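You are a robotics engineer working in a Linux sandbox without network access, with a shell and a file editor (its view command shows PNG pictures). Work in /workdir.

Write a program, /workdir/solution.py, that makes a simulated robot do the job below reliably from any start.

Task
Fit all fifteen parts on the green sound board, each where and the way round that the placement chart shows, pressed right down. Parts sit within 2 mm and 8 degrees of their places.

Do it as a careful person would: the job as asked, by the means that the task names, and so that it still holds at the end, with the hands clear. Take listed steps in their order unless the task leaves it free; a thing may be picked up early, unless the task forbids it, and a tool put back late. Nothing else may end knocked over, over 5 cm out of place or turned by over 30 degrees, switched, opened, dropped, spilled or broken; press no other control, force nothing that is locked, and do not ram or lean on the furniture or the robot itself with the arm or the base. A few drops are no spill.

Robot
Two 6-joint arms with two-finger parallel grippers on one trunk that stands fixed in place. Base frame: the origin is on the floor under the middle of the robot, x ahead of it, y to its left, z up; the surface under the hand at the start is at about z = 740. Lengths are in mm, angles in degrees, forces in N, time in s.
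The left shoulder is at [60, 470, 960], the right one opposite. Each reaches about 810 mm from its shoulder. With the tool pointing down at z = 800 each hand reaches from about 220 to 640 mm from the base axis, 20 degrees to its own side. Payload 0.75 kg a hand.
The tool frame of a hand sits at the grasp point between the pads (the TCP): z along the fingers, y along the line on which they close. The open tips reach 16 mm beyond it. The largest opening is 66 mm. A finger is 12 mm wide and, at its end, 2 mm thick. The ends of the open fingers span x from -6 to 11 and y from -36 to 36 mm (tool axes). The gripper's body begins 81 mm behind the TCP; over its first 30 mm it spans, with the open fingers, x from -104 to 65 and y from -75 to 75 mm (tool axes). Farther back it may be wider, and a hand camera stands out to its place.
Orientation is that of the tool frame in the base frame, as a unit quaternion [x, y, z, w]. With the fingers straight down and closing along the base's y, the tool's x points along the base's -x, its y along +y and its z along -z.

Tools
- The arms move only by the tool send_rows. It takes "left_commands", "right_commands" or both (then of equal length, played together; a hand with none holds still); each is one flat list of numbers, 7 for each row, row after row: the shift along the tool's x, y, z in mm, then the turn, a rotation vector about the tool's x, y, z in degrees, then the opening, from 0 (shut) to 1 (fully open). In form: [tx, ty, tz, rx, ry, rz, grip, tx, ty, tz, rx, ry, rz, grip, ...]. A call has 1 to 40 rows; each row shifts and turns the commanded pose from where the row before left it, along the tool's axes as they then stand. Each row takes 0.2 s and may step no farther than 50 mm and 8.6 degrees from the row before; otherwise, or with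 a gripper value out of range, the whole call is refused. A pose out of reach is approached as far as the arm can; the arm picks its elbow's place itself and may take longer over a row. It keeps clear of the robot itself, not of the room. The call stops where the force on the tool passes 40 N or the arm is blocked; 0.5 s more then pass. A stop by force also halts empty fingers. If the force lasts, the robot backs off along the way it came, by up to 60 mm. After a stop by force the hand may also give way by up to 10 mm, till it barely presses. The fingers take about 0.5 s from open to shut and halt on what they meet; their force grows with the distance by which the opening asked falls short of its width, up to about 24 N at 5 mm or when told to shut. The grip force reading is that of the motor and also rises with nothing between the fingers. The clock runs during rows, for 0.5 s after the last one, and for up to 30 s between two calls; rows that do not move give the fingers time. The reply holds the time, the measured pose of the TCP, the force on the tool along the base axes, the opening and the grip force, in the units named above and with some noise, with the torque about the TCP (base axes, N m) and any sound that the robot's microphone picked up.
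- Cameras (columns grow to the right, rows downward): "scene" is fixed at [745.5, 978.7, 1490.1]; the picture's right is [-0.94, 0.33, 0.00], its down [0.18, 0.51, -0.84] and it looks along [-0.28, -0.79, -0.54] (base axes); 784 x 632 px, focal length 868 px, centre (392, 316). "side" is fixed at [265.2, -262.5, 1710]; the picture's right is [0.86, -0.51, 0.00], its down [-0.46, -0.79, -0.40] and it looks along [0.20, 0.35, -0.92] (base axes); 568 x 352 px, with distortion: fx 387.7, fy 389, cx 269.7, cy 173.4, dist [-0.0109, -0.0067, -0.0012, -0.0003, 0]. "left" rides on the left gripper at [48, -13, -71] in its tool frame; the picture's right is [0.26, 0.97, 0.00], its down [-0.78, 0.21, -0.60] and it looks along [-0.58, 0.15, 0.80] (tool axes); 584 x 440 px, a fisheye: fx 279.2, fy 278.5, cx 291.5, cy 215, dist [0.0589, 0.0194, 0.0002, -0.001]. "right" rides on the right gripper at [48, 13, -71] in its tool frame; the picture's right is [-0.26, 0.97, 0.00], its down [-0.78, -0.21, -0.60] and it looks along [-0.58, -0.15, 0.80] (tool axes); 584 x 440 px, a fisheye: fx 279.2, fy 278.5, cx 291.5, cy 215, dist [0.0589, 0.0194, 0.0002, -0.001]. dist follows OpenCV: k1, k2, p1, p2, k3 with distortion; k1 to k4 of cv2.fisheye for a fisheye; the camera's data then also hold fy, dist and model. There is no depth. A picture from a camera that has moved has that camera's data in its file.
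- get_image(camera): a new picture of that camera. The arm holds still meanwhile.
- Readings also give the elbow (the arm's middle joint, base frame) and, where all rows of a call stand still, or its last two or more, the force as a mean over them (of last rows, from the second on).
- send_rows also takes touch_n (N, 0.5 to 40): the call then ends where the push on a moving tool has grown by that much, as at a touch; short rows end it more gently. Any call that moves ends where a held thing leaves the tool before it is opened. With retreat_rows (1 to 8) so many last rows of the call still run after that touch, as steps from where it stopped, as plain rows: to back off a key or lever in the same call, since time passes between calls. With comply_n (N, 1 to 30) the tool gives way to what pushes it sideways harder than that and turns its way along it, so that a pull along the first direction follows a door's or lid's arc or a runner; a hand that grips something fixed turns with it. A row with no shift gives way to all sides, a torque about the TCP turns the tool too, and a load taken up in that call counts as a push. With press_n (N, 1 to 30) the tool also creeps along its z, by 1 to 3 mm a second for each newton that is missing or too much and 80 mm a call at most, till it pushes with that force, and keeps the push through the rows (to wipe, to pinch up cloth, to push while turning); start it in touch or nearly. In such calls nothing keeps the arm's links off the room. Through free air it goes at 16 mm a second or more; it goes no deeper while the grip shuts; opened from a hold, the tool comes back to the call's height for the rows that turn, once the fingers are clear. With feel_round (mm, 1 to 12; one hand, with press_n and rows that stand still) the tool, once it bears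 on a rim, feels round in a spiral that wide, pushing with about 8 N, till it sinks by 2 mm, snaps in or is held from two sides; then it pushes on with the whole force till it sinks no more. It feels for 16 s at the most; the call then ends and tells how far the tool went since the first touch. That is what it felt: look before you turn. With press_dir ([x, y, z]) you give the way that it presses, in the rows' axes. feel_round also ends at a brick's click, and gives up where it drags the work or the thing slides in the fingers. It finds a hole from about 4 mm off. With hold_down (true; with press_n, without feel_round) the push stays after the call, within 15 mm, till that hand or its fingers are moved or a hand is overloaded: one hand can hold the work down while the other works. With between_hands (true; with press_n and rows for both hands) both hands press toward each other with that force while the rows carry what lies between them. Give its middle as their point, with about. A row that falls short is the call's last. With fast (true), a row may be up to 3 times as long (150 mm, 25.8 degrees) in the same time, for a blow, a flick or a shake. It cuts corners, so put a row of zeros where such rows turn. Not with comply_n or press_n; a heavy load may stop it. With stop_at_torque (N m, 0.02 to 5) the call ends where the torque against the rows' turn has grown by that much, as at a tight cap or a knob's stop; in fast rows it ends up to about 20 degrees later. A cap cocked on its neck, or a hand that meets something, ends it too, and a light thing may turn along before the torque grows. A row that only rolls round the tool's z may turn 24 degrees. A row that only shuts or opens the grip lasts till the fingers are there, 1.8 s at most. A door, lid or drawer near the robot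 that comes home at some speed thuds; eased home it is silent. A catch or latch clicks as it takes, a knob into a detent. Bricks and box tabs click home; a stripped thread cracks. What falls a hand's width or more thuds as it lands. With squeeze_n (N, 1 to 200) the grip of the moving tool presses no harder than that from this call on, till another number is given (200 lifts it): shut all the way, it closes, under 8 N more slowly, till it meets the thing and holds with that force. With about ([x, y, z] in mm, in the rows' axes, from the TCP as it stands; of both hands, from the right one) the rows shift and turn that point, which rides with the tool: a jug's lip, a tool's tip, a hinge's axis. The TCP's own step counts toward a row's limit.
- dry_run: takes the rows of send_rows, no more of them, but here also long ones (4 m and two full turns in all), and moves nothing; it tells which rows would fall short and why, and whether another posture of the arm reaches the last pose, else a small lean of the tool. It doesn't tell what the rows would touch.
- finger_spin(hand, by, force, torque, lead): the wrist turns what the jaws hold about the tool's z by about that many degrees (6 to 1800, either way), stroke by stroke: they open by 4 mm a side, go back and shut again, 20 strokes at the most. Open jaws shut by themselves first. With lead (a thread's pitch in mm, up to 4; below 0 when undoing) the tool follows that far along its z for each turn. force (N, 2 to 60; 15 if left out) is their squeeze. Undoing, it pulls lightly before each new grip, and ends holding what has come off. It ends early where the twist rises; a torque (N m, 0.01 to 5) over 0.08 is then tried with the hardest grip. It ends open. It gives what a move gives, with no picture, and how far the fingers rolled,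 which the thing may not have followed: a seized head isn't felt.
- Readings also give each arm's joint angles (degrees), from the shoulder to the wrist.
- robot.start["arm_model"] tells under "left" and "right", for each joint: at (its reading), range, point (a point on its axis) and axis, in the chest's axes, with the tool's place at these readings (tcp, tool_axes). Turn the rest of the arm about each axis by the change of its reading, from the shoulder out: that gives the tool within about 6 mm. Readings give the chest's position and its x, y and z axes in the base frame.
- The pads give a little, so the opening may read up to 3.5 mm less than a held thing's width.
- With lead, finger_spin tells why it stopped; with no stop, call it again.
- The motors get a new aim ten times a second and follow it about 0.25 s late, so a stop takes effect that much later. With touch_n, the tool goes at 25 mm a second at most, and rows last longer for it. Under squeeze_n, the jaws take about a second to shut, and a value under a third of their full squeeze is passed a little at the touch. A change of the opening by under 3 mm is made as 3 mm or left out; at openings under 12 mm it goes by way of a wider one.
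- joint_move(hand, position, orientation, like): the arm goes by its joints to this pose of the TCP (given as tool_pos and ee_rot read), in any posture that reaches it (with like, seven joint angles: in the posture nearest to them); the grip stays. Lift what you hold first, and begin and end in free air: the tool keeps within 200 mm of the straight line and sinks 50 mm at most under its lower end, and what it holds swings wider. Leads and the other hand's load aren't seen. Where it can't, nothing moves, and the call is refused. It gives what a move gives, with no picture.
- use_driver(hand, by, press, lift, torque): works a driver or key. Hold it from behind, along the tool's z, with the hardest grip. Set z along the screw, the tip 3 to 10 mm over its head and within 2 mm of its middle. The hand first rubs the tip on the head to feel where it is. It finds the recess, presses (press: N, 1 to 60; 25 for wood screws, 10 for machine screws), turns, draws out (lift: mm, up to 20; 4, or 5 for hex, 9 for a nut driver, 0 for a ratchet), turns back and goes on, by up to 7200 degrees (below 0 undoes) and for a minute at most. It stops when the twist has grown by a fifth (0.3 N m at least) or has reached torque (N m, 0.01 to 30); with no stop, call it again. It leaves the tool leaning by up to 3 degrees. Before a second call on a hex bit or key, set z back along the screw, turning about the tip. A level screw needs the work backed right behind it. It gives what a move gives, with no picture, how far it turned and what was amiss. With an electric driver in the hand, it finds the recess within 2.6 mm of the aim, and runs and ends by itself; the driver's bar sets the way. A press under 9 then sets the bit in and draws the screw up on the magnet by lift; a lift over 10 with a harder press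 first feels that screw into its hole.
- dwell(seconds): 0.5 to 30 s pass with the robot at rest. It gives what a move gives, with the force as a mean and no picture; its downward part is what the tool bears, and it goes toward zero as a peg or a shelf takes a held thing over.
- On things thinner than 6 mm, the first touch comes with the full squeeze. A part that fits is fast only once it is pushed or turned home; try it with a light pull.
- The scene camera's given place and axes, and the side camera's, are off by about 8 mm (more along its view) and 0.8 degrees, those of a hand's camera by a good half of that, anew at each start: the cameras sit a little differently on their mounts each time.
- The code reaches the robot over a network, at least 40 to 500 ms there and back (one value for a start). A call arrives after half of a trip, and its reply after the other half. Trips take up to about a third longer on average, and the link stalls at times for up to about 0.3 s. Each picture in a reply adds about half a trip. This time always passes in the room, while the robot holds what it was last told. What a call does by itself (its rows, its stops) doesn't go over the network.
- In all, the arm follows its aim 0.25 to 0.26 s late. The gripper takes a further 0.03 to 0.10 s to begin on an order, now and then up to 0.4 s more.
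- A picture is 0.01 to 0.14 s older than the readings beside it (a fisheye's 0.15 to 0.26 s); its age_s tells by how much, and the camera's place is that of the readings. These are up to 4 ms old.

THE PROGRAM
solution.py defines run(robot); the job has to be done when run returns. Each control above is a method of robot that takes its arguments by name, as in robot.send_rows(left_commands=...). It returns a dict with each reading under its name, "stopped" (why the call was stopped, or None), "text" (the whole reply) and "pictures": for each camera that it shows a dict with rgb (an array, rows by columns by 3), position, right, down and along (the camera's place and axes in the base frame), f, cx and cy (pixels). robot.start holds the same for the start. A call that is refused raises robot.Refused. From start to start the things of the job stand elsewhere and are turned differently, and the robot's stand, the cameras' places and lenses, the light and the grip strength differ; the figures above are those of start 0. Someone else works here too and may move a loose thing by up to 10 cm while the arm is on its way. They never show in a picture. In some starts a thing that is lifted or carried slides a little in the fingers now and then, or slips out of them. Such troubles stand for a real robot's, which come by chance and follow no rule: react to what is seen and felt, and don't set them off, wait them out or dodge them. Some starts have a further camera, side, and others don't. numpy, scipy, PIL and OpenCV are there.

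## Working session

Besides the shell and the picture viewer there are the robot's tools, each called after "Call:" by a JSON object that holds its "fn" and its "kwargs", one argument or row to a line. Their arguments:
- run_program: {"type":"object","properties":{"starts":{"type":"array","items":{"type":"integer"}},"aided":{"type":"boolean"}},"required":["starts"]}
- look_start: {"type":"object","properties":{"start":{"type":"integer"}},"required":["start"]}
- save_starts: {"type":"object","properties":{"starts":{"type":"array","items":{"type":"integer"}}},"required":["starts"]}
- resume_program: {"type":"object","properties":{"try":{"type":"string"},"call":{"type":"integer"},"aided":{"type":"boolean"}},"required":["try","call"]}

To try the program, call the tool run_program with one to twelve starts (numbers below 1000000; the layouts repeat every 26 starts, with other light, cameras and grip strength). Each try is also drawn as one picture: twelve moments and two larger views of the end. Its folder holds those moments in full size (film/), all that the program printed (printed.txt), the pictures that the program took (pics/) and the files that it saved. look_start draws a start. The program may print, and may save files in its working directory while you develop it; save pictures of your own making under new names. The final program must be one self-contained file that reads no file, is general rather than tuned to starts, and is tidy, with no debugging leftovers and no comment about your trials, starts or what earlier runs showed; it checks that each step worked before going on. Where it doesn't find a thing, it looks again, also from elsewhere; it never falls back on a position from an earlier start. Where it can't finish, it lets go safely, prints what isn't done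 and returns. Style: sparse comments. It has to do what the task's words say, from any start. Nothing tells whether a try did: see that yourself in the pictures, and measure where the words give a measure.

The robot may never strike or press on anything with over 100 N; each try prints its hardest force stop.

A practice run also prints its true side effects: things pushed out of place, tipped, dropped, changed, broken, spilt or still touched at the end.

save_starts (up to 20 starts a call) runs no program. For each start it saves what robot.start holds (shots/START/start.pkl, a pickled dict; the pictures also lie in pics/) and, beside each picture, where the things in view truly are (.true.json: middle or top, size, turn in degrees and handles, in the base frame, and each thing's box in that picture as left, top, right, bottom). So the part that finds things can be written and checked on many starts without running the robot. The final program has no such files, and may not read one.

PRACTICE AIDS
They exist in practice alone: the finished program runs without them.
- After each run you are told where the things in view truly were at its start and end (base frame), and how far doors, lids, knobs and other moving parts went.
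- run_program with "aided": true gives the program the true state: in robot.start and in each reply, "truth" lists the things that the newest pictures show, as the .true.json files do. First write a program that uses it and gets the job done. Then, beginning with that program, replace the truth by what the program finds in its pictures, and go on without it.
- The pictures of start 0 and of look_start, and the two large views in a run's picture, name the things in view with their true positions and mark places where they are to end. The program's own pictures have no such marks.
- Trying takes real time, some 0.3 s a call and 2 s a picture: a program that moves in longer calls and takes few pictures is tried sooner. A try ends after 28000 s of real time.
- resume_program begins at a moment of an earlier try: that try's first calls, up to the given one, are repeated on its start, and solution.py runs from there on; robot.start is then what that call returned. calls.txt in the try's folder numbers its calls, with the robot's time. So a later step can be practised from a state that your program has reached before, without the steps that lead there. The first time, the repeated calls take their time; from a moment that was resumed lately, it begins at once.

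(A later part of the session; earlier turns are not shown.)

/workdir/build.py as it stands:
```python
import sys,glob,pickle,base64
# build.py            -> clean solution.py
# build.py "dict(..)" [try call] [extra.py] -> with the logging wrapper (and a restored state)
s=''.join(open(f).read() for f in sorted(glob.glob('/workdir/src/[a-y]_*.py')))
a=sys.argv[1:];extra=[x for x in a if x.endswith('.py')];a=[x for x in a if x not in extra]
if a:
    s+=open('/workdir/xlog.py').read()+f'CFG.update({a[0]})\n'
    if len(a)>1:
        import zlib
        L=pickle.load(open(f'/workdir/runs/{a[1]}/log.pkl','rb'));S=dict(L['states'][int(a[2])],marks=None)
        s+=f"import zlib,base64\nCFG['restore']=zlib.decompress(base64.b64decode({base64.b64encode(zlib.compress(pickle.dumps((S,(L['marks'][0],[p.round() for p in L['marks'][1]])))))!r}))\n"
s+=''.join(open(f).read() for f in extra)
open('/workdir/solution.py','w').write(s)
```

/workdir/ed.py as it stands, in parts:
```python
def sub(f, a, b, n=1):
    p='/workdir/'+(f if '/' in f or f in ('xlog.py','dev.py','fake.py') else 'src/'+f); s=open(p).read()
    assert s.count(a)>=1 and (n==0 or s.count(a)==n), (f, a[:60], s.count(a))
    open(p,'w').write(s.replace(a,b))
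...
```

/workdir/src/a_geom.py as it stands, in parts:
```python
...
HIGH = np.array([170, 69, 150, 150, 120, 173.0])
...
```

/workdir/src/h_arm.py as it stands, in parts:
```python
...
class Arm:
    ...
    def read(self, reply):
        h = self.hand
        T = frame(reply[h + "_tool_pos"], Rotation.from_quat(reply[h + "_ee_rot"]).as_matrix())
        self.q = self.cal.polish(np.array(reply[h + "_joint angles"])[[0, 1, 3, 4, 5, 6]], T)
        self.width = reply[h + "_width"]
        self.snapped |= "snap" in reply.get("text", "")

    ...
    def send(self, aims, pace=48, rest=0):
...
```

```bash
cd /workdir; cat src/h_arm.py; cat xlog.py
```

```text
# ---------------------------------------------------------------- an arm

class Setback(Exception):
    """A step did not work; the arm is where the step left it."""


class Arm:
    """Moves by joint angles, allowing for the joints' sag, play and give."""

    PLAY = np.array([.125, .85, .32, .1, .19, .13])
    SAG = np.array([0, -.45, .1, 0, 0, 0])
    STIFFNESS = np.array([43, 265, 227, 30, 37, 10.0])
    REST = np.array([0, -10, 100, 0, 85, 0.0])

    def __init__(self, robot, hand):
        self.robot, self.hand, self.cal = robot, hand, Calibration(hand)
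        self.opening, self.snapped, self.held = WIDEST, False, None
        self.read(robot.start)
        self.aim, self.slack = self.q.copy(), np.zeros(6)
        camera = fk(hand, self.q) @ nominal_mount(hand)
        self.camera_bias = np.array(robot.start["pictures"][hand]["position"]) - camera[:3, 3]

    def read(self, reply):
        h = self.hand
        T = frame(reply[h + "_tool_pos"], Rotation.from_quat(reply[h + "_ee_rot"]).as_matrix())
        self.q = self.cal.polish(np.array(reply[h + "_joint angles"])[[0, 1, 3, 4, 5, 6]], T)
        self.width = reply[h + "_width"]
        self.snapped |= "snap" in reply.get("text", "")

    @property
    def pose(self):
        return self.cal.tool(self.q)

    @property
    def parked(self):
        return abs(self.q - self.REST).max() < 8

    def rows_to(self, aim, pace):
        count = int(abs(aim - self.aim).max() / 12) + 1
        while True:
            poses = [fk(self.hand, q) for q in np.linspace(self.aim, aim, count + 1)]
            steps = [inverse(a) @ b for a, b in zip(poses, poses[1:])]
            rows = [np.r_[s[:3, 3], turn_of(s[:3, :3]), self.opening / WIDEST] for s in steps]
            excess = max(max(norm(r[:3]) / pace, norm(r[3:6]) / 8.5) for r in rows)
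            if excess <= 1:
                return rows
            count = int(count * excess) + 1

    def send(self, aims, pace=48, rest=0):
        rows = []
        for aim in aims:
            rows += self.rows_to(aim, pace)
            self.aim = aim
        rows += [np.r_[np.zeros(6), self.opening / WIDEST]] * rest
        for i in range(0, len(rows), 40):
            reply = self.robot.send_rows(**{self.hand + "_commands": np.ravel(rows[i:i + 40]).round(5).tolist()})
            self.read(reply)
            if reply["stopped"]:
                self.aim, self.slack = self.q.copy(), np.zeros(6)
                raise Setback(f"the {self.hand} arm stopped: {reply['stopped']}")

    def grip(self, opening):
        self.opening = min(opening, WIDEST)
        self.send([], rest=3)

    def follow(self, path, pace=48, rest=3):
        """Go through these joint angles, each joint led by as much as it trails now."""
        if np.isnan(path).any() or leeway(path[-1]) < min(leeway(self.q), 0) - 2:
            raise Setback(f"out of the {self.hand} arm's reach")
        aims, last, lead = [], self.q, self.aim - self.q - self.slack
        for q in path:
            self.slack = np.where(abs(q - last) > .1, np.sign(q - last) * self.PLAY, self.slack)
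            aims.append(q + lead + self.slack)
            last = q
        self.send(aims, pace, rest)
        self.aim, off = self.q + self.SAG + self.slack, gap(self.pose, self.cal.tool(last))
        if norm(off[:3]) > 30 or norm(off[3:]) > 6:
            raise Setback(f"the {self.hand} arm did not get where it was sent")

    def straight(self, T, pace=12, rest=3):
        start = self.pose
        way = gap(T, start)
        shares = np.linspace(0, 1, int(norm(way[:3]) / 12) + 2)[1:]
        self.follow([self.cal.joints(nudged(start, way * share)) for share in shares], pace, rest)

    def glide(self, shift):
        """A small shift, ordered as a pure translation that also takes up the joints' play."""
        per_mm = np.linalg.solve(jacobian(self.hand, self.aim), np.eye(6)[:, :3])
        effect = self.cal.base[:3, :3] @ jacobian(self.hand, self.q + self.cal.zeros)[:3]
        order = np.zeros(3)
        for _ in range(150):
            wound = self.slack + per_mm @ order
            miss = shift - effect @ (wound - np.clip(wound, -.9 * self.PLAY, .9 * self.PLAY)
                                     - self.slack + np.clip(self.slack, -.9 * self.PLAY, .9 * self.PLAY))
            if norm(miss) < .12:
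                break
            order += .5 * miss
        aim = ik(self.hand, shifted(fk(self.hand, self.aim), order))
        if np.isnan(aim).any():
            raise Setback(f"out of the {self.hand} arm's reach")
        self.slack = np.clip(self.slack + aim - self.aim, -self.PLAY, self.PLAY)
        self.send([aim], rest=2)

    def lower(self, point, target):
        """Bring a point of the tool down on the target in ever smaller steps; the height left when it stalls."""
        lost, waits = 0, 0
        out = (target - shoulder(self.hand)) * [1, 1, 0]
        out /= norm(out)
        for _ in range(20):
            miss = target - apply(self.pose, point)
            if miss[2] > -.45 or lost > 6.5:
                break
            drop, side = max(-.42 * miss[2], .9), .65 * miss * [1, 1, 0] + .08 * out
            if miss[2] > -3.2 and norm(miss[:2]) > .6 and waits < 5:
                drop, waits = 0, waits + 1
            # The shoulder has much play, so a step inward must also sink for it not to reverse.
            drop = min(max(drop, -1.7 * side @ out), -miss[2])
            self.glide(side + out * max(-side @ out - drop / 1.7, 0) - drop * Z)
            lost = max(lost + drop - (target - apply(self.pose, point))[2] + miss[2], 0)
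        return (apply(self.pose, point) - target)[2]

    def look(self):
        view = View(self.robot.get_image(camera=self.hand)["pictures"][self.hand])
        read = shifted(view.T, -self.camera_bias) @ inverse(nominal_mount(self.hand))
        self.q = self.cal.polish(self.q, read)
        view.T, view.free = self.pose @ self.cal.mount, clear_pixels(view, self.cal.mount, self.width)
        return view


class Push:
    """Bears down with a point of an arm's tool, kept over a target, till a snap is heard."""

    def __init__(self, arm, point, target):
        self.arm, self.point, self.target, self.axes = arm, point, target, arm.pose[:3, :3]
        self.lead, self.aside, self.twist = arm.aim - arm.q, np.zeros(3), 0
        arm.snapped = False

    @property
    def miss(self):
        return self.target - apply(self.arm.pose, self.point)

    def bear(self, force, twist=None):
        """Push with this force, turned by the twist about the upright; how far the point is below the target."""
        arm, twist = self.arm, self.twist if twist is None else twist
        self.aside += .5 * self.miss * [1, 1, 0]
        self.aside /= max(norm(self.aside) / 2.5, 1)
        place = self.target + self.aside - self.miss[2] * Z
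        turns = [rz(t) @ self.axes for t in np.linspace(self.twist, twist, int(abs(twist - self.twist) / 1.6) + 2)]
        path = arm.cal.joints(np.array([frame(place - R @ self.point, R) for R in turns]))
        if not arm.snapped and not np.isnan(path).any():
            give = np.degrees(np.degrees(jacobian(arm.hand, path[-1])[2]) / 1000 * -force / arm.STIFFNESS)
            aims, way = path + self.lead + give, path[-1] - path[0]
            play = np.where(abs(way) > .1, np.sign(way) * arm.PLAY - arm.slack, 0)
            arm.send(np.minimum(list(aims[1:] + play) * way.any() + [aims[-1]], HIGH + 1), rest=2)
            self.twist = twist
        return self.miss[2]

    def ease(self):
        self.arm.send([self.arm.q + self.lead], rest=1)


# ---- development wrapper
import pickle, time, traceback, os
class Stop(BaseException): pass
LOG = dict(views=[], events=[], states={}, moves=[])
CFG = dict(steps=99, setbacks=8, restore=None, minutes=100)
ST = dict(n=0, t=0, truth=[], t0=time.time(), job=None, steps=0, setbacks=0, pictures=None)
np.set_printoptions(precision=1, suppress=True, linewidth=200)
_print = print
def say(*a):
    with open('log.txt', 'a') as f: _print(f"[{ST['n']} {(time.time() - ST['t0']) / 60:.0f}m]", *a, file=f)
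def print(*a): say('!!', *a)
def plain(t): return t and (t.kind, t.T.copy())
def ev(kind, **k): LOG['events'].append(dict(k, what=kind, n=ST['n'], t=ST['t']))
class Spy:
    def __init__(s, r): s.r, s.start, s.Refused = r, r.start, r.Refused
    def send_rows(s, **k):
        ST['n'] += 1; r = s.r.send_rows(**k); ST['t'] = r['time_s']; h = list(k)[0][:-9]
        LOG['moves'].append((ST['n'], h, r['time_s'], r[h + '_tool_pos'], r[h + '_contact_force'], r[h + '_width'], r['stopped'], [l for l in r['text'].split('\n') if 'heard' in l]))
        if 'short' in r['text']: say('short', [l for l in r['text'].split('\n') if 'short' in l])
        if 'heard' in r['text'] and 'snap' not in r['text']: say('heard', LOG['moves'][-1][-1])
        return r
    def get_image(s, **k):
        ST['n'] += 1; r = s.r.get_image(**k); ST['truth'] = r.get('truth', []); return r
def wrap_(cls, name, after=None, before=None):
    f = getattr(cls, name) if cls else globals()[name]
    def g(*a, **k):
        if before: before(*a, **k)
        r = f(*a, **k)
        if after: after(r, *a, **k)
        return r
    setattr(cls, name, g) if cls else globals().__setitem__(name, g)
def face(t):
    u = t.T[2, :3]; return f'tilt {np.degrees(np.arccos(np.clip(u[2], -1, 1))):.0f} roll {heading(-u):.0f} yaw {heading(t.T[:3, 2] if abs(u[2]) < .8 else t.T[:3, 0]):.0f}'
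def state(j):
    return dict(n=ST['n'], board=j.board, marks=(j.atlas.marks, j.atlas.patterns) if not LOG['states'] else None, clutter=j.clutter[::2, ::2].astype(np.float16), order=list(j.order), surveys=j.surveys,
                lists={k: [plain(t) for t in getattr(j, k)] for k in ('fixtures', 'loose', 'unknown')}, seated={k: plain(t) for k, t in j.seated.items()},
                arms=[dict(x=a.cal.x, q=a.q, aim=a.aim, slack=a.slack, opening=a.opening, camera_bias=a.camera_bias, width=a.width) for a in j.arms])
def thing_(p): return Thing(p[0], dict(PARTS, holder=HOLDER, pad=PAD, unknown=LUMP)[p[0]], p[1])
def restore(j, S, marks):
    j.board, j.order, j.surveys = S['board'], S['order'], max(S['surveys'], 2); j.atlas = Atlas.__new__(Atlas); j.atlas.marks, j.atlas.patterns = marks
    j.clutter = S['clutter'].astype(np.float32).repeat(2, 0).repeat(2, 1)[:-1, :-1]
    for k, l in S['lists'].items(): setattr(j, k, [thing_(p) for p in l])
    j.seated = {k: thing_(p) for k, p in S['seated'].items()}
    for a, d in zip(j.arms, S['arms']): d = dict(d); a.cal.set(d.pop('x')); a.__dict__.update(d)
def on_look(v, arm):
    LOG['views'].append(dict(n=ST['n'], hand=arm.hand, T=v.T, q=arm.q.copy(), width=arm.width, truth=ST['truth'], tools={a.hand: a.pose for a in ST['job'].arms},
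                             widths={a.hand: a.width for a in ST['job'].arms}, held={a.hand: plain(a.held) for a in ST['job'].arms}, things=[plain(t) for t in ST['job'].things()]))
wrap_(Arm, 'look', on_look)
wrap_(Bench, '__init__', before=lambda s, r: ST.update(job=s))
wrap_(Bench, 'calibrate', lambda r, s, arm, *a: say('cal', arm.hand, len(r[1]), len(arm.cal.sightings), r[0][:2, 3], abs(arm.cal.misses(r[0])).max(0).round(2).tolist() if r[1] else ''))
wrap_(None, 'recognise', lambda r, *a: ST.update(rec=(int(r[1]), int(r[2]), r[3].kind, len(a[2]))))
wrap_(None, 'match', lambda r, *a: ST.setdefault('m', []).append(round(float(r), 1)))
def on_inspect(r, s, place, kinds):
    ev('inspect', place=place, part=plain(r))
    if not r or ST['steps'] or ST['rec'][1] < 600 and r.kind not in ROUND & EITHER_WAY: say('inspect', (place - s.board[:3, 3]).round(), r and (r.kind, face(r)), ST.get('rec'), ST.get('m', [])[-3:])
wrap_(Bench, 'inspect', on_inspect, lambda *a: ST.update(rec=None))
wrap_(Bench, 'survey', lambda r, s: say('survey', dict(s.missing()), len(s.fixtures), [(t.centre - s.board[:3, 3])[:2].round().tolist() for t in s.unknown]))
def on_step(s, name, step, part):
    if ST['steps'] >= CFG['steps'] or time.time() - ST['t0'] > 60 * CFG['minutes']: raise Stop
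    ST['steps'] += 1; LOG['states'][ST['n']] = state(s); T = part.T @ step.grasp
    ev('step', name=name, part=plain(part), grasp=step.grasp, goal=step.goal, hand=step.arm.hand, last=step.last, opening=step.opening, release=step.release)
    say(name, 'FIT' if step.last else 'via', step.arm.hand, f'cost {step.cost:.1f} lean {np.degrees(np.arccos(-T[2, 2])):.0f} open {step.opening:.0f} at', (part.centre - s.board[:3, 3]).round(), face(part))
wrap_(Job, 'carry_out', before=on_step)
wrap_(Job, 'pick', lambda r, s, part, step: (ev('picked', origin=r, part=plain(part), held=plain(step.arm.held), width=step.arm.width), CFG.get('verbose') and say(' picked', 'width', step.arm.width, round(np.ptp(step.arm.held.hull[:, 1]), 1), 'off', gap(r, part.T @ step.grasp))))
def on_hold(r, held, shots):
    ev('hold', before=plain(held), after=plain(r), shots=len(shots)); d = np.r_[r.centre - held.centre, gap(r.T, held.T)[3:]]
    if CFG.get('verbose') or abs(d[:3]).max() > 2 or abs(d[3:]).max() > 6: say(' show', d)
wrap_(None, 'fit_held', on_hold)
wrap_(Job, 'confirm', lambda r, s, part, step: (ev('confirm', ok=r, before=ST['was'], after=plain(part)), (CFG.get('verbose') or not r) and say(' confirm', r, gap(part.T, ST['was'][1]), ST['m'][0])), lambda s, part, step: ST.update(was=plain(part), m=[]))
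wrap_(Atlas, 'correct', lambda r, s, v: (ev('atlas', before=v.T, after=r.T), CFG.get('verbose') and say(' atlas', gap(r.T, v.T))))
def on_lower(r, arm, point, target):
    ev('lower', left=r, miss=apply(arm.pose, point) - target)
    if r > .8 or CFG.get('verbose') or norm((apply(arm.pose, point) - target)[:2]) > 1: say(' lower', apply(arm.pose, point) - target)
wrap_(Arm, 'lower', on_lower)
_bear = Push.bear
def bear_(p, force, twist=None):
    was = p.arm.snapped; r = _bear(p, force, twist)
    if not was: p.__dict__.setdefault('out', []).append((force, p.twist, *-p.miss, p.arm.width))
    return r
Push.bear = bear_
def on_ease(r, p):
    out = getattr(p, 'out', []); ev('push', out=out, snapped=p.arm.snapped); t = [0] + [o[1] for o in out]
    say(' push', 'SNAP' if p.arm.snapped else 'no', ' '.join((f'({o[1]:g})' if o[1] != a else '') + f'{-o[4]:.1f}' for o, a in zip(out, t)), 'F', out and out[-1][0], 'xy', out and np.round(out[-1][2:4], 1), f'q2 {p.arm.q[1]:.0f}')
wrap_(Push, 'ease', on_ease)
wrap_(Job, 'standing', lambda r, s, name, views: (ev('standing', name=name, height=r), (r is None or abs(r) > .6) and say(' standing', name, r and round(r, 1))))
def on_recover(s):
    ST['setbacks'] += 1
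    if ST['setbacks'] > CFG['setbacks']: raise Stop
wrap_(Job, 'recover', before=on_recover)
_run = run
def run(robot):
    if CFG['restore']:
        S, marks = pickle.loads(CFG['restore']); ST['n'] = S['n']; robot.start.setdefault('pictures', {})
        for h in SIDE: robot.start['pictures'].setdefault(h, dict(position=[0, 0, 0]))
        survey, regret = Bench.survey, Job.regret
        Bench.find_board = lambda s: restore(s, S, marks)
        Job.rank = lambda s: 0
    if CFG.get('first'): Job.rank = lambda s: s.order.sort(key=lambda n: (CFG['first'] + [n]).index(n))
    try: _run(Spy(robot))
    except Stop: say('stopped early')
    except Exception: print(traceback.format_exc()[-900:])
    finally:
        j = ST['job']; say('end; seated', len(j.seated)); _print('seated', len(j.seated), 'steps', ST['steps'], 'setbacks', ST['setbacks'], f"{(time.time() - ST['t0']) / 60:.0f} min")
        if j.atlas: LOG['marks'] = (j.atlas.marks, j.atlas.patterns); LOG['states'][ST['n']] = state(j); LOG['cal'] = {a.hand: a.cal.x for a in j.arms}
        pickle.dump(LOG, open('log.pkl', 'wb'))
```

```bash
cd /workdir; cat src/k_job.py; cat x11.py
```

```text
# ---------------------------------------------------------------- the job

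# Tall parts and the far row first, so that the hands reach over low ones.
ORDER = ["C1", "T1", "U1", "C2", "U2", "L1", "K1", "C3", "BZ1", "C4", "J2", "J1", "J3", "C5", "VR1"]
AIMS = 1.3 * np.array([0 * X, X, -X, 0 * X, Y, -Y, 0 * X, X + Y, -X - Y, 0 * X, X - Y, Y - X])
FINE_TWISTS, WIDE_TWISTS = (1.2, -1.2, 2.4, -2.4), (2, 4, -2, -4, 6, 8, 10, 12, -6, -8, -10, -12)


class Job(Bench):
    def __init__(self, robot):
        super().__init__(robot)
        self.order, self.moves, self.fresh = list(ORDER), collections.Counter(), None
        self.failed, self.pulls, self.urgency = collections.defaultdict(list), [], {}

    def seat_of(self, name):
        kind, x, y = SLOTS[name]
        return Thing(kind, PARTS[kind], self.board @ frame([x, y, 0]))

    def plan(self, name, part, besides=()):
        seat, others = self.seat_of(name), [other for other in self.loose if other is not part]
        stuck = sum(norm(place - part.centre) < 15 for place in self.pulls) > 2
        if stuck or Space(relief(others)).over(seat.hull, 1).min() < -PIN - 1:
            return None
        return Route(self.arms, self.space(part, besides), part, seat.T, self.failed[name]).first_step()

    def regret(self, part):
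        """How much harder the part is to fit once all the others are there."""
        name = next(name for name in ORDER[::-1] if SLOTS[name][0] == part.kind)
        now, later = (self.plan(name, part, [self.seat_of(other) for other in others if other != name])
                      for others in ([], SLOTS))
        return 7 if not now else min(later.cost - now.cost, 6) if later else 6

    def rank(self):
        """Put first the parts that the others would shut in, and what shuts parts in now."""
        regrets = {part: self.regret(part) for part in self.loose}
        shut_in = [part.centre for part, regret in regrets.items() if regret == 7]
        self.urgency = {part: 9 if any(norm(place - part.centre) < 70 for place in shut_in) else max(int(regret / .8), 0)
                        for part, regret in regrets.items()}
        self.order.sort(key=lambda name: -max([0] + [u for part, u in self.urgency.items() if part.kind == SLOTS[name][0]]))

    def choose(self):
        for name in self.order:
            if name not in self.seated and self.moves[name] < 14:
                steps = [(self.plan(name, part), part) for part in self.loose if part.kind == SLOTS[name][0]]
                steps = [(step, part) for step, part in steps if step]
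                if steps:
                    return name, *min(steps, key=lambda s: s[0].cost - 2 * self.urgency.get(s[1], 0))
        return None

    def shot(self, arm, viewer):
        """A picture by the viewer's camera, and the things round it, in the frame of the arm's tool."""
        view, back = viewer.look(), inverse(arm.pose)
        view = view.at(back @ view.T)
        view.slack, view.drift = (.02, view.drift) if viewer is arm else (.3, 1.5 * back[:3, :3])
        return view, [Thing("hand", gripper(arm.width + 1), np.eye(4))] + [t.at(back @ t.T) for t in self.things()]

    def confirm(self, part, step):
        """Look at the part from over its grasp; whether it lies as thought."""
        arm, fresh, self.fresh = step.arm, self.fresh, None
        view = self.look_from(arm, arm.cal.joints(shifted(part.T @ step.grasp, HOVER * Z)))
        view.slack = .1
        found, quality = relocated(part, view, self.things(part))
        near = norm(found.centre - part.centre) < (2.5 if part.kind in ROUND else 5)
        if near and quality > 1.2 or part is fresh:
            part.T = found.T if near else part.T
            return True
        self.loose.remove(part)
        self.unknown.append(Thing("unknown", LUMP, frame(part.centre)))
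        self.fresh = self.inspect(found.centre if quality > 1.2 else part.centre, [part.kind])
        self.unknown.pop()
        if not self.fresh:
            raise Setback(f"the {part.kind} is no longer where it was")
        return False

    def pick(self, part, step):
        """Take the part and lift it; gives the pose of the tool at the grip."""
        arm, goal = step.arm, part.T @ step.grasp
        arm.opening = step.opening
        arm.straight(shifted(goal, 12 * Z))
        if arm.lower(TIP, apply(goal, TIP)) > 2.5:
            raise Setback(f"the fingers did not get down round the {part.kind}")
        arm.grip(0)
        origin = arm.pose
        held, width = squeezed(part.at(inverse(origin) @ part.T), arm.width)
        if not -5 < arm.width - width < 6 or arm.width < 3:
            arm.grip(step.opening)
            raise Setback(f"the fingers missed the {part.kind}")
        arm.held = held
        if part.T[2, 2] > .9 and part.T[2, 3] > TABLE + 10 and not self.unplug(arm, part, origin):
            arm.straight(origin)
            self.let_go(arm, step.opening)
            raise Setback(f"the {part.kind} is stuck")
        self.loose.remove(part)
        arm.straight(shifted(origin, HOVER * Z))
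        return origin

    def unplug(self, arm, part, origin):
        """Pull gently at a part that stands in a pad or in the board; whether it came out."""
        self.pulls.append(part.centre)
        arm.straight(shifted(origin, 18 * Z))
        view, lift = arm.look(), arm.pose @ inverse(origin)
        under = min(self.fixtures, key=lambda thing: norm(thing.centre - part.centre))
        patch = Patch(view, under.centre + grid(-140, 140, -140, 140, 2), [])
        stays, follows = rate([patch], [under, under.at(lift @ under.T)])
        return (arm.pose - origin)[2, 3] > 9 and (under.kind != "pad" or follows < stays + .04 * abs(stays))

    def let_go(self, arm, opening):
        arm.held = None
        arm.grip(opening)
        arm.straight(shifted(arm.pose, HOVER * Z))

    def show(self, arm):
        """Measure how the part sits in the fingers with the other hand's camera."""
        other, s = self.other(arm), SIDE[arm.hand]
        q = arm.cal.joints(frame([350, -40 * s, 900], leaning(90 * s, 70, True)))
        rolls = np.array([-100, 0, 100]) + np.clip(arm.q[5], -60, 60)
        rolls = rolls[np.argsort(abs(rolls - arm.q[5]))[:2]]
        self.travel(arm, np.r_[q[:5], rolls[1]])
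        shots = [self.shot(arm, arm)]
        if arm.width < 3:
            raise Setback(f"the {arm.held.kind} slipped out")
        other.opening = WIDEST
        self.travel(other, other.cal.joints(frame([337, 31 * s, 914], leaning(-80 * s, 60, True))), False)
        shots.append(self.shot(arm, other))
        arm.follow([np.r_[q[:5], rolls[0]]], rest=4)
        shots.append(self.shot(arm, other))
        self.travel(other, other.REST, False)
        arm.held = fit_held(squeezed(arm.held, arm.width)[0], shots)

    def set_down(self, arm, goal, opening):
        """Rest the held part at this pose."""
        held, tool = arm.held, goal @ inverse(arm.held.T)
        tool[2, 3] += max(-self.space().room(tool[None], opening, 1)[0] - .8, 0)
        self.travel(arm, arm.cal.joints(shifted(tool, HOVER * Z)))
        arm.straight(shifted(tool, 12 * Z))
        if arm.lower(held.centre, apply(tool, held.centre)) > 7:
            raise Setback(f"something is in the way of the {held.kind}")
        self.loose.append(held.at(shifted(goal, (apply(arm.pose, held.centre) - held.at(goal).centre) * [1, 1, 0])))
        self.let_go(arm, opening)

    def lay_aside(self, arm, name, origin):
        """Rest the held part on the mat, if possible so that it can be taken better."""
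        self.rise(arm)
        held = arm.held
        part = held.at(frame(R=lying(held.kind, round(heading(held.T[1, :3])) + 90)))
        route = Route(self.arms, self.space(), part, self.seat_of(name).T)
        step = route.spots and route.from_hand(arm, (origin @ held.T)[:3, :3])
        if not step or np.isinf(step.cost):
            raise Setback(f"there is no place to rest the {held.kind}")
        self.set_down(arm, step.goal, step.release)

    def approach(self, arm, seat):
        """Bring the pins close over their holes; the way round that is used and the opening to let go."""
        seats = np.array([seat.T] + [seat.T @ frame(R=rz(180))] * (seat.kind in EITHER_WAY))
        tools, widths = seats @ inverse(arm.held.T), np.full(len(seats), np.ptp(arm.held.hull[:, 1]))
        costs, openings = self.space().costs([arm], frame(2 * Z) @ tools, widths, True, 1.2)
        k = costs[0].argmin()
        if np.isinf(costs[0, k]):
            raise Setback(f"the {seat.kind} cannot be fitted as it is held")
        self.travel(arm, arm.cal.joints(shifted(tools[k], HOVER * Z)))
        arm.straight(shifted(tools[k], (PIN + 9) * Z), rest=4)
        return seat.at(seats[k]), openings[k]

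    def insert(self, arm, name):
        """Push the held part into its holes till it snaps in."""
        for number, aim in enumerate(AIMS):
            if number % 3 == 0:
                self.show(arm)
            seat, opening = self.approach(arm, self.seat_of(name))
            view = arm.look()
            truly = self.board @ self.atlas.correct(view.at(inverse(self.board) @ view.T)).T
            if self.try_holes(arm, apply(view.T @ inverse(truly), seat.T[:3, 3]) + aim) > 3.5 or arm.snapped:
                self.seated[name] = seat
                self.let_go(arm, opening)
                return arm.snapped or self.press(name)
            arm.straight(shifted(arm.pose, 36 * Z))
        raise Setback(f"the pins of {name} did not find their holes")

    def try_holes(self, arm, place):
        """Set the pins on the place and push, twisting to and fro where they stick; how deep they got."""
        pins, arm.snapped = apply(arm.held.T, -PIN * Z), False
        if arm.lower(pins, place + .5 * Z) > 3:
            return 0
        push = Push(arm, pins, place)
        first, *_, depth = [push.bear(force) for force in (1.5, 3.5, 6, 9)]
        if depth > min(first + .4, .2):
            depth = [push.bear(force) for force in (11, 13)][-1]
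            middle, twists = 0, list(WIDE_TWISTS if arm.held.kind in ROUND else FINE_TWISTS)
            while twists and depth < PIN + 2 and not arm.snapped:
                if push.bear(13, middle + twists.pop(0)) > depth + .7:
                    middle, depth, twists = push.twist, push.miss[2], [0, *FINE_TWISTS]
            depth = [push.bear(force, middle) for force in (13, 15, 17)][-1]
        push.ease()
        return depth

    def press(self, name):
        """Press on the top of a part with the shut fingers."""
        seat = self.seated[name]
        top = apply(seat.T, Z * seat.shape.high[2])
        poses = np.array([frame(top + 2 * Z - R @ TIP, R) for R in STANCES])
        costs = self.space(seat).costs(self.arms, poses, np.zeros(len(poses)), True)[0] + 2 * poses[:, 2, 2]
        a, k = np.unravel_index(costs.argmin(), costs.shape)
        if np.isinf(costs[a, k]):
            raise Setback(f"{name} cannot be pressed down")
        arm = self.arms[a]
        arm.opening = 0
        self.travel(arm, arm.cal.joints(shifted(poses[k], HOVER * Z)))
        arm.straight(shifted(poses[k], 14 * Z))
        arm.lower(TIP, top + 2 * Z)
        push = Push(arm, TIP, top)
        for force in (3, 7, 11, 15, 19):
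            push.bear(force)
        push.ease()
        arm.straight(shifted(poses[k], HOVER * Z))

    def standing(self, name, views):
        """How high the part stands over its place; None when it is not there."""
        seat = self.seated[name]
        views, holes = nearest(views, seat.centre, 12)[:3], apply(inverse(self.board) @ seat.T, pin_places(seat.kind))
        bare = [match_marks(view.at(inverse(self.board) @ view.T), holes, [hole_pattern(.15)] * 2, .15, .8, .7)[0]
                for view in views]
        if sum(map(len, bare)) >= 3:
            return None
        patches = [facing(view, seat, self.things(seat), 8) for view in views]
        part = climb(lambda x: seat.moved([0, 0, abs(x[0]), 0, 0, 0]), patches, [3], 3)
        rise = align(patches, lambda x: part.moved([0, 0, x[0], 0, 0, 0]), [2], [.4])[0]
        return part.T[2, 3] + rise - BOARD_TOP

    def check_board(self):
        """Press down the parts that stand proud and forget those that are gone; whether all was well."""
        views, middle, well = [], self.board[:3, 3], True
        for _ in range(4):
            view = self.look_at(middle, 170, lambda sights: novelty(sights, views, middle) if views
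                                else -5 * abs(sights[:, 2] + .7))
            views.append(view.at(self.board @ self.atlas.correct(view.at(inverse(self.board) @ view.T)).T))
            views[-1].slack = .2
        for name in list(self.seated):
            height = self.standing(name, views)
            if height is None:
                del self.seated[name]
            elif height > 1.3:
                self.press(name)
            well &= height is not None and height <= 1.3
        return well

    def carry_out(self, name, step, part):
        arm = step.arm
        self.moves[name] += 1
        if not self.confirm(part, step):
            return
        self.failed[name].append(part.T @ step.grasp)
        origin = self.pick(part, step)
        try:
            if step.last:
                self.insert(arm, name)
            else:
                self.set_down(arm, step.goal, step.release)
            self.failed[name].clear()
        except Setback as setback:
            if not arm.held or arm.width < 3:
                raise
            print(f"{setback}: laying it aside")
            self.lay_aside(arm, name, origin)

    def rise(self, arm):
        lack = 35 - self.space().over(body_points(arm, arm.q), 3).min()
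        if lack > 0:
            arm.straight(shifted(arm.pose, min(lack, HOVER) * Z))

    def recover(self):
        """Empty the hands and take them off the things."""
        for arm in self.arms:
            try:
                if arm.held and arm.width >= 3:
                    height = self.space().over(body_points(arm, arm.q), 1).min()
                    arm.straight(shifted(arm.pose, -max(height - 2, 0) * Z))
                    arm.grip(arm.width + 8)
                arm.held = None
                self.rise(arm)
            except Setback as setback:
                print(setback)
                arm.held = None

    def work(self):
        self.find_board()
        while self.missing() and self.surveys < 2:
            self.survey()
        self.rank()
        stale, idle, checks = False, 0, 0
        for _ in range(150):
            try:
                if stale:
                    self.survey()
                choice, stale = self.choose(), False
                if choice:
                    self.carry_out(*choice)
                    idle = 0
                elif len(self.seated) < len(SLOTS) and idle < 2:
                    stale, idle = True, idle + 1
                elif checks == 3 or self.check_board():
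                    return
                else:
                    checks += 1
            except Setback as setback:
                print(setback)
                self.recover()
                stale = True


def run(robot):
    job = Job(robot)
    try:
        job.work()
    except (Setback, robot.Refused) as trouble:
        print(trouble)
    job.recover()
    for arm in job.arms:
        try:
            arm.opening = WIDEST
            job.travel(arm, arm.REST, False)
        except Setback as setback:
            print(setback)
    left = [f"{name} ({kind})" for name, (kind, _, _) in SLOTS.items() if name not in job.seated]
    print("Not fitted: " + ", ".join(left) if left else "All fifteen parts are fitted.")

TRUE={'buzzer':'buzzer','choke':'choke coil','small cap':'small capacitor','large cap':'large capacitor','amplifier':'amplifier module','transformer':'audio transformer'}
def truth_of(s,arm,kind,at):
    ts=[t for t in ST['truth'] if t['name']==TRUE[kind]];b=np.array({35:(572,-120),46:(522,-120),32:(522,-120)}.get(ST['start'],(522,-20))+(754,))
    if not ts: return None
    t=min(ts,key=lambda t:norm(np.array(t['centre'])-b-at));return np.array(t['centre'])-b,t['tilt'],wrap(2*(t['yaw']+90))/2
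def insert(s,arm,name):
    errors=[4,0,-7,2,-3,10,0,-2] if arm.held.kind in ROUND else [2,0,-2,1,-3,0]
    for i,e in enumerate(errors):
        if i==0 or redo: s.show(arm)
        seat,opening=s.approach(arm,s.seat_of(name))
        for _ in range(2):
            view=arm.look();truly=s.board@s.atlas.correct(view.at(inverse(s.board)@view.T)).T
            part=arm.held.at(inverse(s.board)@truly@inverse(view.T)@arm.pose@arm.held.T);t=truth_of(s,arm,seat.kind,part.centre)
            if _ or not t: break
            arm.held=arm.held.turned(rz(t[2]-wrap(2*heading(part.T[:3,0]))/2-e));s.approach(arm,s.seat_of(name)) if 0 else arm.straight(shifted(seat.T@inverse(arm.held.T),(PIN+9)*Z),rest=4)
        say('TRIAL',name,arm.hand,f'az {heading(arm.pose[:3,2]):.0f} yaw',t and t[2],'tilt',t and t[1],'err',t and t[0]-part.centre)
        fix=np.clip((t[0]-part.centre)*[1,1,0],-2,2)*.6 if t else 0
        depth=s.try_holes(arm,apply(view.T@inverse(truly),seat.T[:3,3])-fix);snapped=arm.snapped
        arm.look();t=truth_of(s,arm,seat.kind,inverse(s.board)[:3]@np.r_[seat.centre,1]);nominal=apply(inverse(s.board),seat.centre)
        say('   after',t and (t[0]-nominal,t[1:]))
        before=arm.pose;f=[]
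        if i==len(errors)-1 and snapped: break
        for h in (8,16,24,36): arm.straight(shifted(arm.pose,(8 if h<30 else 12)*Z));f.append((round((arm.pose-before)[2,3]),round(LOG['moves'][-1][4][2])))
        arm.look();t=truth_of(s,arm,seat.kind,nominal)
        say('   pulled',f,'w',arm.width,t and (t[0]-nominal,t[1:]))
        if arm.width<3 or t and t[0][2]-nominal[2]<8: s.seated[name]=seat;s.let_go(arm,opening);return
        redo=depth>7.5 or t and t[1]>3
    s.seated[name]=seat;s.let_go(arm,opening);ST['done']=1
    raise Stop
Job.insert=insert
```

```bash
cd /workdir; for s in 28 32 46 35; do echo == $s; grep -v '^  ' runs/035_start$s/log.txt | cut -c1-220; done
```

```text
== 28
[2 0m] BZ1 FIT right cost 0.3 lean 52 open 24 at [-94. -56.  -6.] tilt 90 roll 32 yaw -179
[10 1m] inspect [-94. -56.  -6.] None None [-2.6]
[10 1m] !! the buzzer is no longer where it was
[35 2m] inspect [ 118. -206.    4.] ('voice module', 'tilt 0 roll -136 yaw 0') (14681, 9736, 'voice module', 3) [1.2, 1.7, 3.0]
[43 3m] inspect [-154.   32.   -8.] ('buzzer', 'tilt 90 roll 68 yaw -119') (17838, 420, 'buzzer', 4) [3.8, 2.4, 3.7]
[50 4m] inspect [218. 352.  -8.] None None [3.8, 2.4, 3.7]
[52 4m] short ["right hand out of reach, approached as far as the arm can: row 9 (row 9: the arm would meet the robot's body; short by 5.0 mm and 1.0 degrees)"]
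[54 4m] short ["right hand out of reach, approached as far as the arm can: row 19 (row 19: the arm would meet the robot's body; short by 1.0 mm and 7.0 degrees)"]
[54 4m] !! the right arm did not get where it was sent
[54 4m] survey {'transformer': 1} 3 [[218.0, 352.0], [-342.0, -434.0]]
[54 4m] BZ1 FIT right cost 1.2 lean 47 open 24 at [-151.   36.   -6.] tilt 90 roll 68 yaw -119
[62 4m] inspect [-151.   38.   -6.] ('buzzer', 'tilt 90 roll 66 yaw -116') (19047, 1929, 'buzzer', 3) [4.3, 3.5, 3.8]
[62 4m]  confirm False [0. 0. 0. 0. 0. 0.] 4.1
[62 4m] BZ1 FIT right cost 1.2 lean 45 open 24 at [-152.   36.   -6.] tilt 90 roll 66 yaw -116
[81 5m]  show [ -0.6   0.1  -2.    8.6   1.1 -11.4]
[86 6m] TRIAL BZ1 right az 59 yaw 4.0 tilt 3 err [-0.2  0.3 -0.9]
[94 6m]  lower [1.  0.4 0.3]
[94 6m] !! rry_out(*choice)
TypeError: can't multiply sequence by non-int of type 'numpy.bool'

[94 6m] end; seated 0
== 32
[2 0m] U1 via right cost 4.2 lean 23 open 31 at [-131.  -28.   -7.] tilt 105 roll 180 yaw -68
[11 0m]  lower [-1.  -0.5  0.2]
[13 0m] !! the fingers missed the amplifier
[38 2m] inspect [  57. -214.    4.] ('voice module', 'tilt 0 roll 5 yaw -3') (9624, 9624, 'voice module', 3) [0.2, -0.3, 2.9]
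[45 2m] inspect [-173.  138.   -8.] ('buzzer', 'tilt 0 roll -162 yaw -104') (19086, 190, 'buzzer', 3) [4.5, 2.9, 4.1]
[45 2m] survey {} 3 [[239.0, 238.0], [-273.0, -112.0]]
[45 2m] U1 via right cost 4.3 lean 30 open 31 at [-132.  -28.   -7.] tilt 105 roll 180 yaw -70
[54 3m] inspect [-132.  -28.   -7.] None None [-4.9]
[54 3m] !! the amplifier is no longer where it was
[78 4m] inspect [-133.   20.   -8.] ('amplifier', 'tilt 90 roll 90 yaw -77') (41105, 882, 'amplifier', 3) [4.1, 4.0, 4.2]
[78 4m] survey {} 3 []
[78 4m] U1 FIT right cost 0.9 lean 45 open 21 at [-135.   24.   -2.] tilt 90 roll 90 yaw -77
[102 6m] TRIAL U1 right az 90 yaw 2.0 tilt 1 err [-0.8  0.4 -1.5]
[114 6m]  lower [0.1 0.6 1.2]
[114 6m] !! rry_out(*choice)
TypeError: can't multiply sequence by non-int of type 'numpy.bool'

[114 6m] end; seated 0
== 46
[2 0m] C4 via left cost 2.1 lean 0 open 20 at [-151.  248.   -7.] tilt 90 roll 90 yaw 104
[34 1m]  lower [-0.1 -2.   0.2]
[36 1m] C4 FIT right cost 0.1 lean 45 open 20 at [-232.   86.   -7.] tilt 90 roll 90 yaw -75
[45 2m] inspect [-233.   91.   -7.] ('small cap', 'tilt 90 roll 116 yaw -73') (21275, 4790, 'small cap', 3) [5.0, 2.1, 5.0]
[45 2m]  confirm False [0. 0. 0. 0. 0. 0.] 1.7
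[45 2m] C4 FIT right cost 0.2 lean 52 open 22 at [-233.   89.   -7.] tilt 90 roll 116 yaw -73
[62 3m]  lower [0.4 0.8 0.8]
[71 3m]  show [ 0.8 -0.1 -2.1  0.3  0.7 -4. ]
[76 4m] TRIAL C4 right az 122 yaw 4.0 tilt 2 err [-0.5 -0.6 -1.2]
[84 4m] !! rry_out(*choice)
TypeError: can't multiply sequence by non-int of type 'numpy.bool'

[84 4m] end; seated 0
== 35
[2 0m] BZ1 via left cost 2.6 lean 45 open 24 at [-88. 256.  -4.] tilt 0 roll 164 yaw -41
[22 1m]  lower [ 0.1  1.1 -0.1]
[24 1m] BZ1 FIT right cost 0.3 lean 45 open 24 at [-259.    4.   -6.] tilt 90 roll -16 yaw 135
[49 2m] TRIAL BZ1 right az -9 yaw 4.0 tilt 1 err [-0.3  0.3 -0.8]
[54 2m]  lower [-0.9 -0.9 -0.1]
[54 2m] !! rry_out(*choice)
TypeError: can't multiply sequence by non-int of type 'numpy.bool'

[54 2m] end; seated 0
```

```bash
cd /workdir; python - <<'E'
exec(open('/workdir/ed.py').read())
sub('src/h_arm.py','''            arm.send(np.minimum(list(aims[1:] + play) * way.any() + [aims[-1]], HIGH + 1), rest=2)
''','''            turning = list(aims[1:] + play) if twist != self.twist else []
            arm.send(np.minimum(turning + [aims[-1]], HIGH + 1), rest=2)
''')
E
cat t_fake.py | head -80; cat ed.py
```

```text
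import sys;sys.argv=['x'];__name__='x';exec(open('/workdir/fake.py').read())
robot=Fake(2,{3:'slide',7:'drop'});j=Job(robot);j.board=robot.B;j.fixtures=robot.fixed[:3];j.loose=[p.at(p.T) for p in robot.parts];j.clutter=layout(2)[3]
j.atlas=Atlas.__new__(Atlas);j.atlas.marks,j.atlas.patterns=pickle.load(open('/workdir/runs/024_start2/log.pkl','rb'))['marks']
j.find_board=lambda:0;j.regret=lambda n:0;sv=j.survey;j.surveys=2;j.order=['U2','C1','T1']
ap=j.approach;seen=set()
def approach(arm,seat):
    if seat.kind not in seen: seen.add(seat.kind);raise Setback('test')
    return ap(arm,seat)
j.approach=approach
j.work();print(j.seated.keys())
def sub(f, a, b, n=1):
    p='/workdir/'+(f if '/' in f or f in ('xlog.py','dev.py','fake.py') else 'src/'+f); s=open(p).read()
    assert s.count(a)>=1 and (n==0 or s.count(a)==n), (f, a[:60], s.count(a))
    open(p,'w').write(s.replace(a,b))
def between(f, start, end, new):
    p='/workdir/'+(f if '/' in f or f in ('xlog.py','dev.py','fake.py') else 'src/'+f); s=open(p).read()
    i=s.index(start); j=s.index(end,i+1) if end else len(s)
    open(p,'w').write(s[:i]+new+s[j:])
```

```bash
cd /workdir; export OMP_NUM_THREADS=1; cat fake.py | cut -c1-260 | head -70; python build.py "dict(steps=5,setbacks=2,verbose=0,minutes=14,firsts={35:['BZ1','C3'],36:['L1','C3'],38:['L1','BZ1'],44:['C3','C4'],46:['C4','L1'],32:['U1','L1'],28:['BZ1','C3']})" stored.py x11.py; head -c 600 stored.py; tail -c 900 stored.py
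```

```text
exec(open('/workdir/dev.py').read())
_s=open('/workdir/t_plan.py').read();exec(_s[_s.index('def layout'):_s.index('def job(')])
if not os.path.exists('/workdir/tex.npy'):
    L,V=prep(2);P=grid(-62,62,-90,90,.25);ls=[]
    for tag,v in V:
        if tag=='cal':
            g=find_holes(v.at(inverse(L['board'])@v.T))
            if g: ls.append(np.where(g[0].sample(P,v.free)[...,None]>0,g[0].sample(P)*v.gains,np.nan))
    np.save('/workdir/tex.npy',np.nanmedian(ls,0).astype(np.float32))
TEX=np.load('/workdir/tex.npy')
class Fake:
    class Refused(Exception): pass
    def __init__(s,n,events=()):
        s.B,s.fixed,s.parts,_=layout(n);s.start=pickle.load(open(f'/workdir/shots/{n}/start.pkl','rb'));s.events=dict(events)
        s.cmd={h:fk(h,np.array(s.start[h+'_joint angles'])[[0,1,3,4,5,6]]) for h in SIDE};s.T=dict(s.cmd);s.w={h:66. for h in SIDE};s.held={h:None for h in SIDE}
        s.q={h:ik(h,s.cmd[h]) for h in SIDE};s.t=0;s.n=0;s.pics=0;s.picks=0;s.rng=np.random.default_rng(0)
        for h in SIDE: s.start['pictures'][h]['position']=(s.T[h]@nominal_mount(h))[:3,3]
        s.fixed+=[Thing('chart',Shape(box('white',(145,260),210,(-14,20))),s.B)]
    def send_rows(s,left_commands=None,right_commands=None):
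        h='left' if left_commands else 'right';rows=np.reshape(left_commands or right_commands,(-1,7));text='';stop=None;s.n+=1
        assert len(rows)<=40 and norm(rows[:,:3],axis=1).max()<=50 and norm(rows[:,3:6],axis=1).max()<=8.6 and 0<=rows[:,6].min() and rows[:,6].max()<=1
        s.t+=.2*len(rows)+.7
        for r in rows:
            s.cmd[h]=s.cmd[h]@frame(r[:3],turn(r[3:6]));q=ik(h,s.cmd[h]);s.q[h]=np.clip(s.q[h],q-Arm.SAG-Arm.PLAY,q-Arm.SAG+Arm.PLAY);T=fk(h,s.q[h]);p=s.held[h]
            if p:
                part=p[0];part.T=T@p[1];pins=apply(part.T,pin_places(part.kind)-PIN*Z);low=part.hull[:,2].min()
                over=(abs(part.centre-s.B[:3,3])[:2]<[76,104]).all()
                if over and low<754:
                    d=norm(apply(s.B,HOLES)[:,None,:2]-pins[:,:2],axis=2).min(0).max()
                    snap=d<3 and low<750
                    up=(747 if snap else 751 if d<3 else 754)-low
                    if snap and len(p)<3: text='heard: snap';p.append(1);print('   [fake] snap',part.kind,(part.T[:3,3]-s.B[:3,3]).round(1),round(heading(part.T[:3,0])),round(d,1))
                    if len(p)==3: up=747-low
                    if up>0: T=shifted(T,up*Z);s.q[h]=ik(h,T);part.T=T@p[1]
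                if s.events.get(s.picks)=='drop' and T[2,3]>860:
                    del s.events[s.picks];part.T=resting(part.kind,lying(part.kind,90),np.array([330,60,740.])).T;s.held[h]=None;s.w[h]=0;stop='lost';s.cmd[h]=T;s.T[h]=T;break
                if s.events.get(s.picks)=='slide' and T[2,3]>860:
                    del s.events[s.picks];p[1]=part.at(p[1]).moved([1.5,0,2,0,7,0]).T
            s.T[h]=T;w=r[6]*66
            if p and w>s.w[h]+1: s.held[h]=None;s.w[h]=w
            elif not p:
                s.w[h]=w
                for part in s.parts:
                    t=part.at(inverse(T)@part.T)
                    if w<1 and norm(t.centre-TIP)<14 and abs(part.T[2,3]-754)+abs(part.T[2,2]-1)>.5: t=squeezed(t,np.ptp(t.hull[:,1])-1)[0];s.held[h]=[part,t.T];s.w[h]=np.ptp(t.hull[:,1])-1;s.picks+=1
        if s.events.get(s.n)=='move':
            for part in s.parts:
                if part.T[2,3]<752 and part.centre[0]<440: part.T=shifted(part.T,[-40,20,0]);print('   [fake] moved',part.kind);break
        out=dict(stopped=stop,text=text)
        for k in SIDE: out.update({k+'_tool_pos':s.T[k][:3,3],k+'_ee_rot':Rotation.from_matrix(s.T[k][:3,:3]).as_quat(),k+'_joint angles':np.insert(s.q[k],2,0).round(1),k+'_width':s.w[k]})
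        return out
    def get_image(s,camera):
        C=s.T[camera]@nominal_mount(camera);d=dict(s.start['pictures'][camera],position=C[:3,3],right=C[:3,0],down=C[:3,1],along=C[:3,2]);v=View(d);s.pics+=1
        if not hasattr(s,'rays'): s.rays=v.at(np.eye(4)).rays(np.indices(v.free.shape)[::-1].transpose(1,2,0))
        rays=s.rays@C[:3,:3].T;depth=np.full(v.free.shape,np.inf);F=np.zeros(v.free.shape,int)
        for t in s.fixed+s.parts+[Thing('',gripper(s.w[h]),s.T[h]) for h in SIDE]:
            sl=np.s_[:,:]
            if t.kind in PARTS:
                uv=v.project(t.hull);lo,hi=np.maximum(uv.min(0)-2,0).astype(int),np.maximum(uv.max(0)+3,0).astype(int);sl=np.s_[lo[1]:hi[1],lo[0]:hi[0]]
                if not rays[sl].size: continue
            elif not t.kind and norm(t.T[:3,3]-C[:3,3])>250: continue
            a,f=t.shape.cast(t.T,C[:3,3],rays[sl]);F[sl]=np.where(a<depth[sl],f,F[sl]);depth[sl]=np.minimum(a,depth[sl])
        im=np.array([c[0] for c in COLOURS.values()],np.float32)[F//8]*np.array([1,.9,1.1,.85,.95,1.15,1,1],np.float32)[F%8,None]
        m=F//8==list(COLOURS).index('board');P=(C[:3,3]+rays[m]*depth[m,None]-s.B[:3,3]+[62,90,0])*4
        im[m]=blur(TEX,1)[np.clip(P[:,0]+.5,0,496).astype(int),np.clip(P[:,1]+.5,0,720).astype(int)]
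        d['rgb']=np.clip(blur(im,.7)+s.rng.normal(size=im.shape)*1.5,0,255).astype(np.uint8)
        return dict(pictures={camera:d})
def trace(cls,name,fmt):
    f=getattr(cls,name)
    def g(self,*a,**k):

import zlib,base64
STORED=pickle.loads(zlib.decompress(base64.b64decode(b'eJzsfQl8FVWyfiCIbArI6hMRRMFtQEUWFUjoRkECAoLIIkJOAwZZB5BFFDIMiwsyDAYdleHxxx0ZBnFURF4SN2R4DO7IYxBQ0WEQd+QniPKvul11z+m+fW869waSMJXv11luurvO+p2qU3XOya20ZFGFtMjXXXkXZDUbkndB18zRuZEPumbO3LsFvv7RNXPJnJH4NQLuWVBhXF7WzgWnqPHZE4fnLag/7vaxE6a3HOqMnzii5djbx0welT1xYvb0vAU1hk4c4YwfN2nyxNudyXkP5C04JXJn3oJTxw13b3kgLyttbp5dQeXNz7sBhFfIqpRVaV5eTpUFpwyfPH3CCHyo4sj2effc7f4/fUGFDnnXX39992PwFfmWlTY5T91ju8lN+zbD/ZlGf6elbRzQp/nknb/LTPN8Re9L++j8qfe903ZoYVrgF923aH5m8P/1fXmQjAWnjM2eOHpS3vULTnXG3D558oiJeTmn5lTDLObUoAz2bFah59iKkMXakLHLdcZy6gVky9r6+hGj3UyXjrvDCPtyzKLUFgal/vlu99YnGw1fv7ubXlfiZ49X3BvSv9+MTi0OdHNnwA6I58z2k50ekOgr8vWQRYrludvs74MEYc5tEgjP+vaTwQMiEf1GG/1LXO/z4WBCtW0vhcTJ+7bNXDza20H5W9YCPXz1rIH9KfVJbo+xDWK7JetTp9nVOnVQYju7ASlxKdSO9PN0j3N95j39E9h32O/U3nQudH58nbykGnFva01Yeg9OAT+iB73aLVwcmc4qVpffvHJA226ljr/rqQnt16/+gaMCEwGWfGN2O16GhpY6s/Sl2YjK3qLQvp+Zkcb6YHq4WtvASeemMWe/B0LfTh7bWaf8A7LHi6BkgXVMqpp+Ng5jmcs0g0y3ITOmkRWJ8bwnVL6td7Z//37P/6xf8DcWY2QA==')))
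def quick_board(s):
    here=s.fixed_views[0].T[:3,3] if 0 else np.array(s.arms[0].robot.start['pictures']['scene']['position'])
    k=min(STORED,key=lambda k:norm(here-STORED[k][0]));_,S,marks=STORED[k];ST['start']=k
    for arm in s.arms: s.travel(arm,arm.REST,False)
    restore(s,dict(S,arms=[dict(x=a['x']) for a in S['arms']]),marks)
    if k in CFG.get('firsts',{}): s.order.sort(key=lambda n:(CFG['firsts'][k]+[n]).index(n))
Bench.find_board=quick_board
Job.rank=lambda s:0
```

```bash
cd /workdir; export OMP_NUM_THREADS=1; head -20 dev.py | cut -c1-200; timeout 100 python t_fake.py 2>&1 | tail -20
```

```text
import pickle,time,sys,glob,json,os
for _f in sorted(glob.glob('/workdir/src/[a-y]_*.py')): exec(compile(open(_f).read(),_f,'exec'))
np.set_printoptions(precision=2,suppress=True,linewidth=200)
def loadview(f):
    d=json.load(open(f[:-4]+'.json'));d['rgb']=cv2.imread(f)[...,::-1].copy();return View(d)
def save(im,f='/tmp/m.png'): cv2.imwrite(f,np.ascontiguousarray(np.clip(im,0,255).astype(np.uint8)[...,::-1]))
def tile(ims,cols):
    h=max(i.shape[0] for i in ims);w=max(i.shape[1] for i in ims)
    ims=[np.pad(i,((0,h-i.shape[0]),(0,w-i.shape[1]),(0,0))) for i in ims]
    while len(ims)%cols: ims.append(ims[0]*0)
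    return np.vstack([np.hstack(ims[i:i+cols]) for i in range(0,len(ims),cols)])
def truths(s):
    th={}
    for f in sorted(glob.glob(f'/workdir/shots/{s}/pics/*.true.json')):
        for t in json.load(open(f))['things']: th[(t['name'],tuple(t['centre']))]=t
    return list(th.values())
def calview(s,h,d):
    x,bias=pickle.load(open('/workdir/calx.pkl','rb'))[s,h];C=Calibration(h);C.set(x);v=View(d)
    q=ik(h,shifted(v.T,-bias)@inverse(nominal_mount(h)))
    if q is None:return None
test: laying it aside
carry_out ('U2', 'right', np.float64(0.0), True) 7s sim 64 calls 25 pics 5
   [fake] snap voice module [ 38.7 -69.6  -1.3] 0 2.2
carry_out ('U2', 'right', np.float64(0.0), True) 8s sim 145 calls 65 pics 11
carry_out ('C1', 'left', np.float64(4.0), False) 1s sim 187 calls 86 pics 12
inspect (array([359.,  78., 758.]), ('large cap', np.float64(0.9))) 14s sim 213 calls 91 pics 16
carry_out ('C1', 'right', np.float64(2.0), False) 15s sim 213 calls 91 pics 16
carry_out ('C1', 'left', np.float64(2.2), False) 2s sim 256 calls 112 pics 17
test: laying it aside
carry_out ('C1', 'left', np.float64(0.0), True) 17s sim 312 calls 136 pics 21
   [fake] snap large cap [38.1 38.  -1.8] -2 2.3
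carry_out ('C1', 'left', np.float64(0.0), True) 15s sim 369 calls 162 pics 26
```

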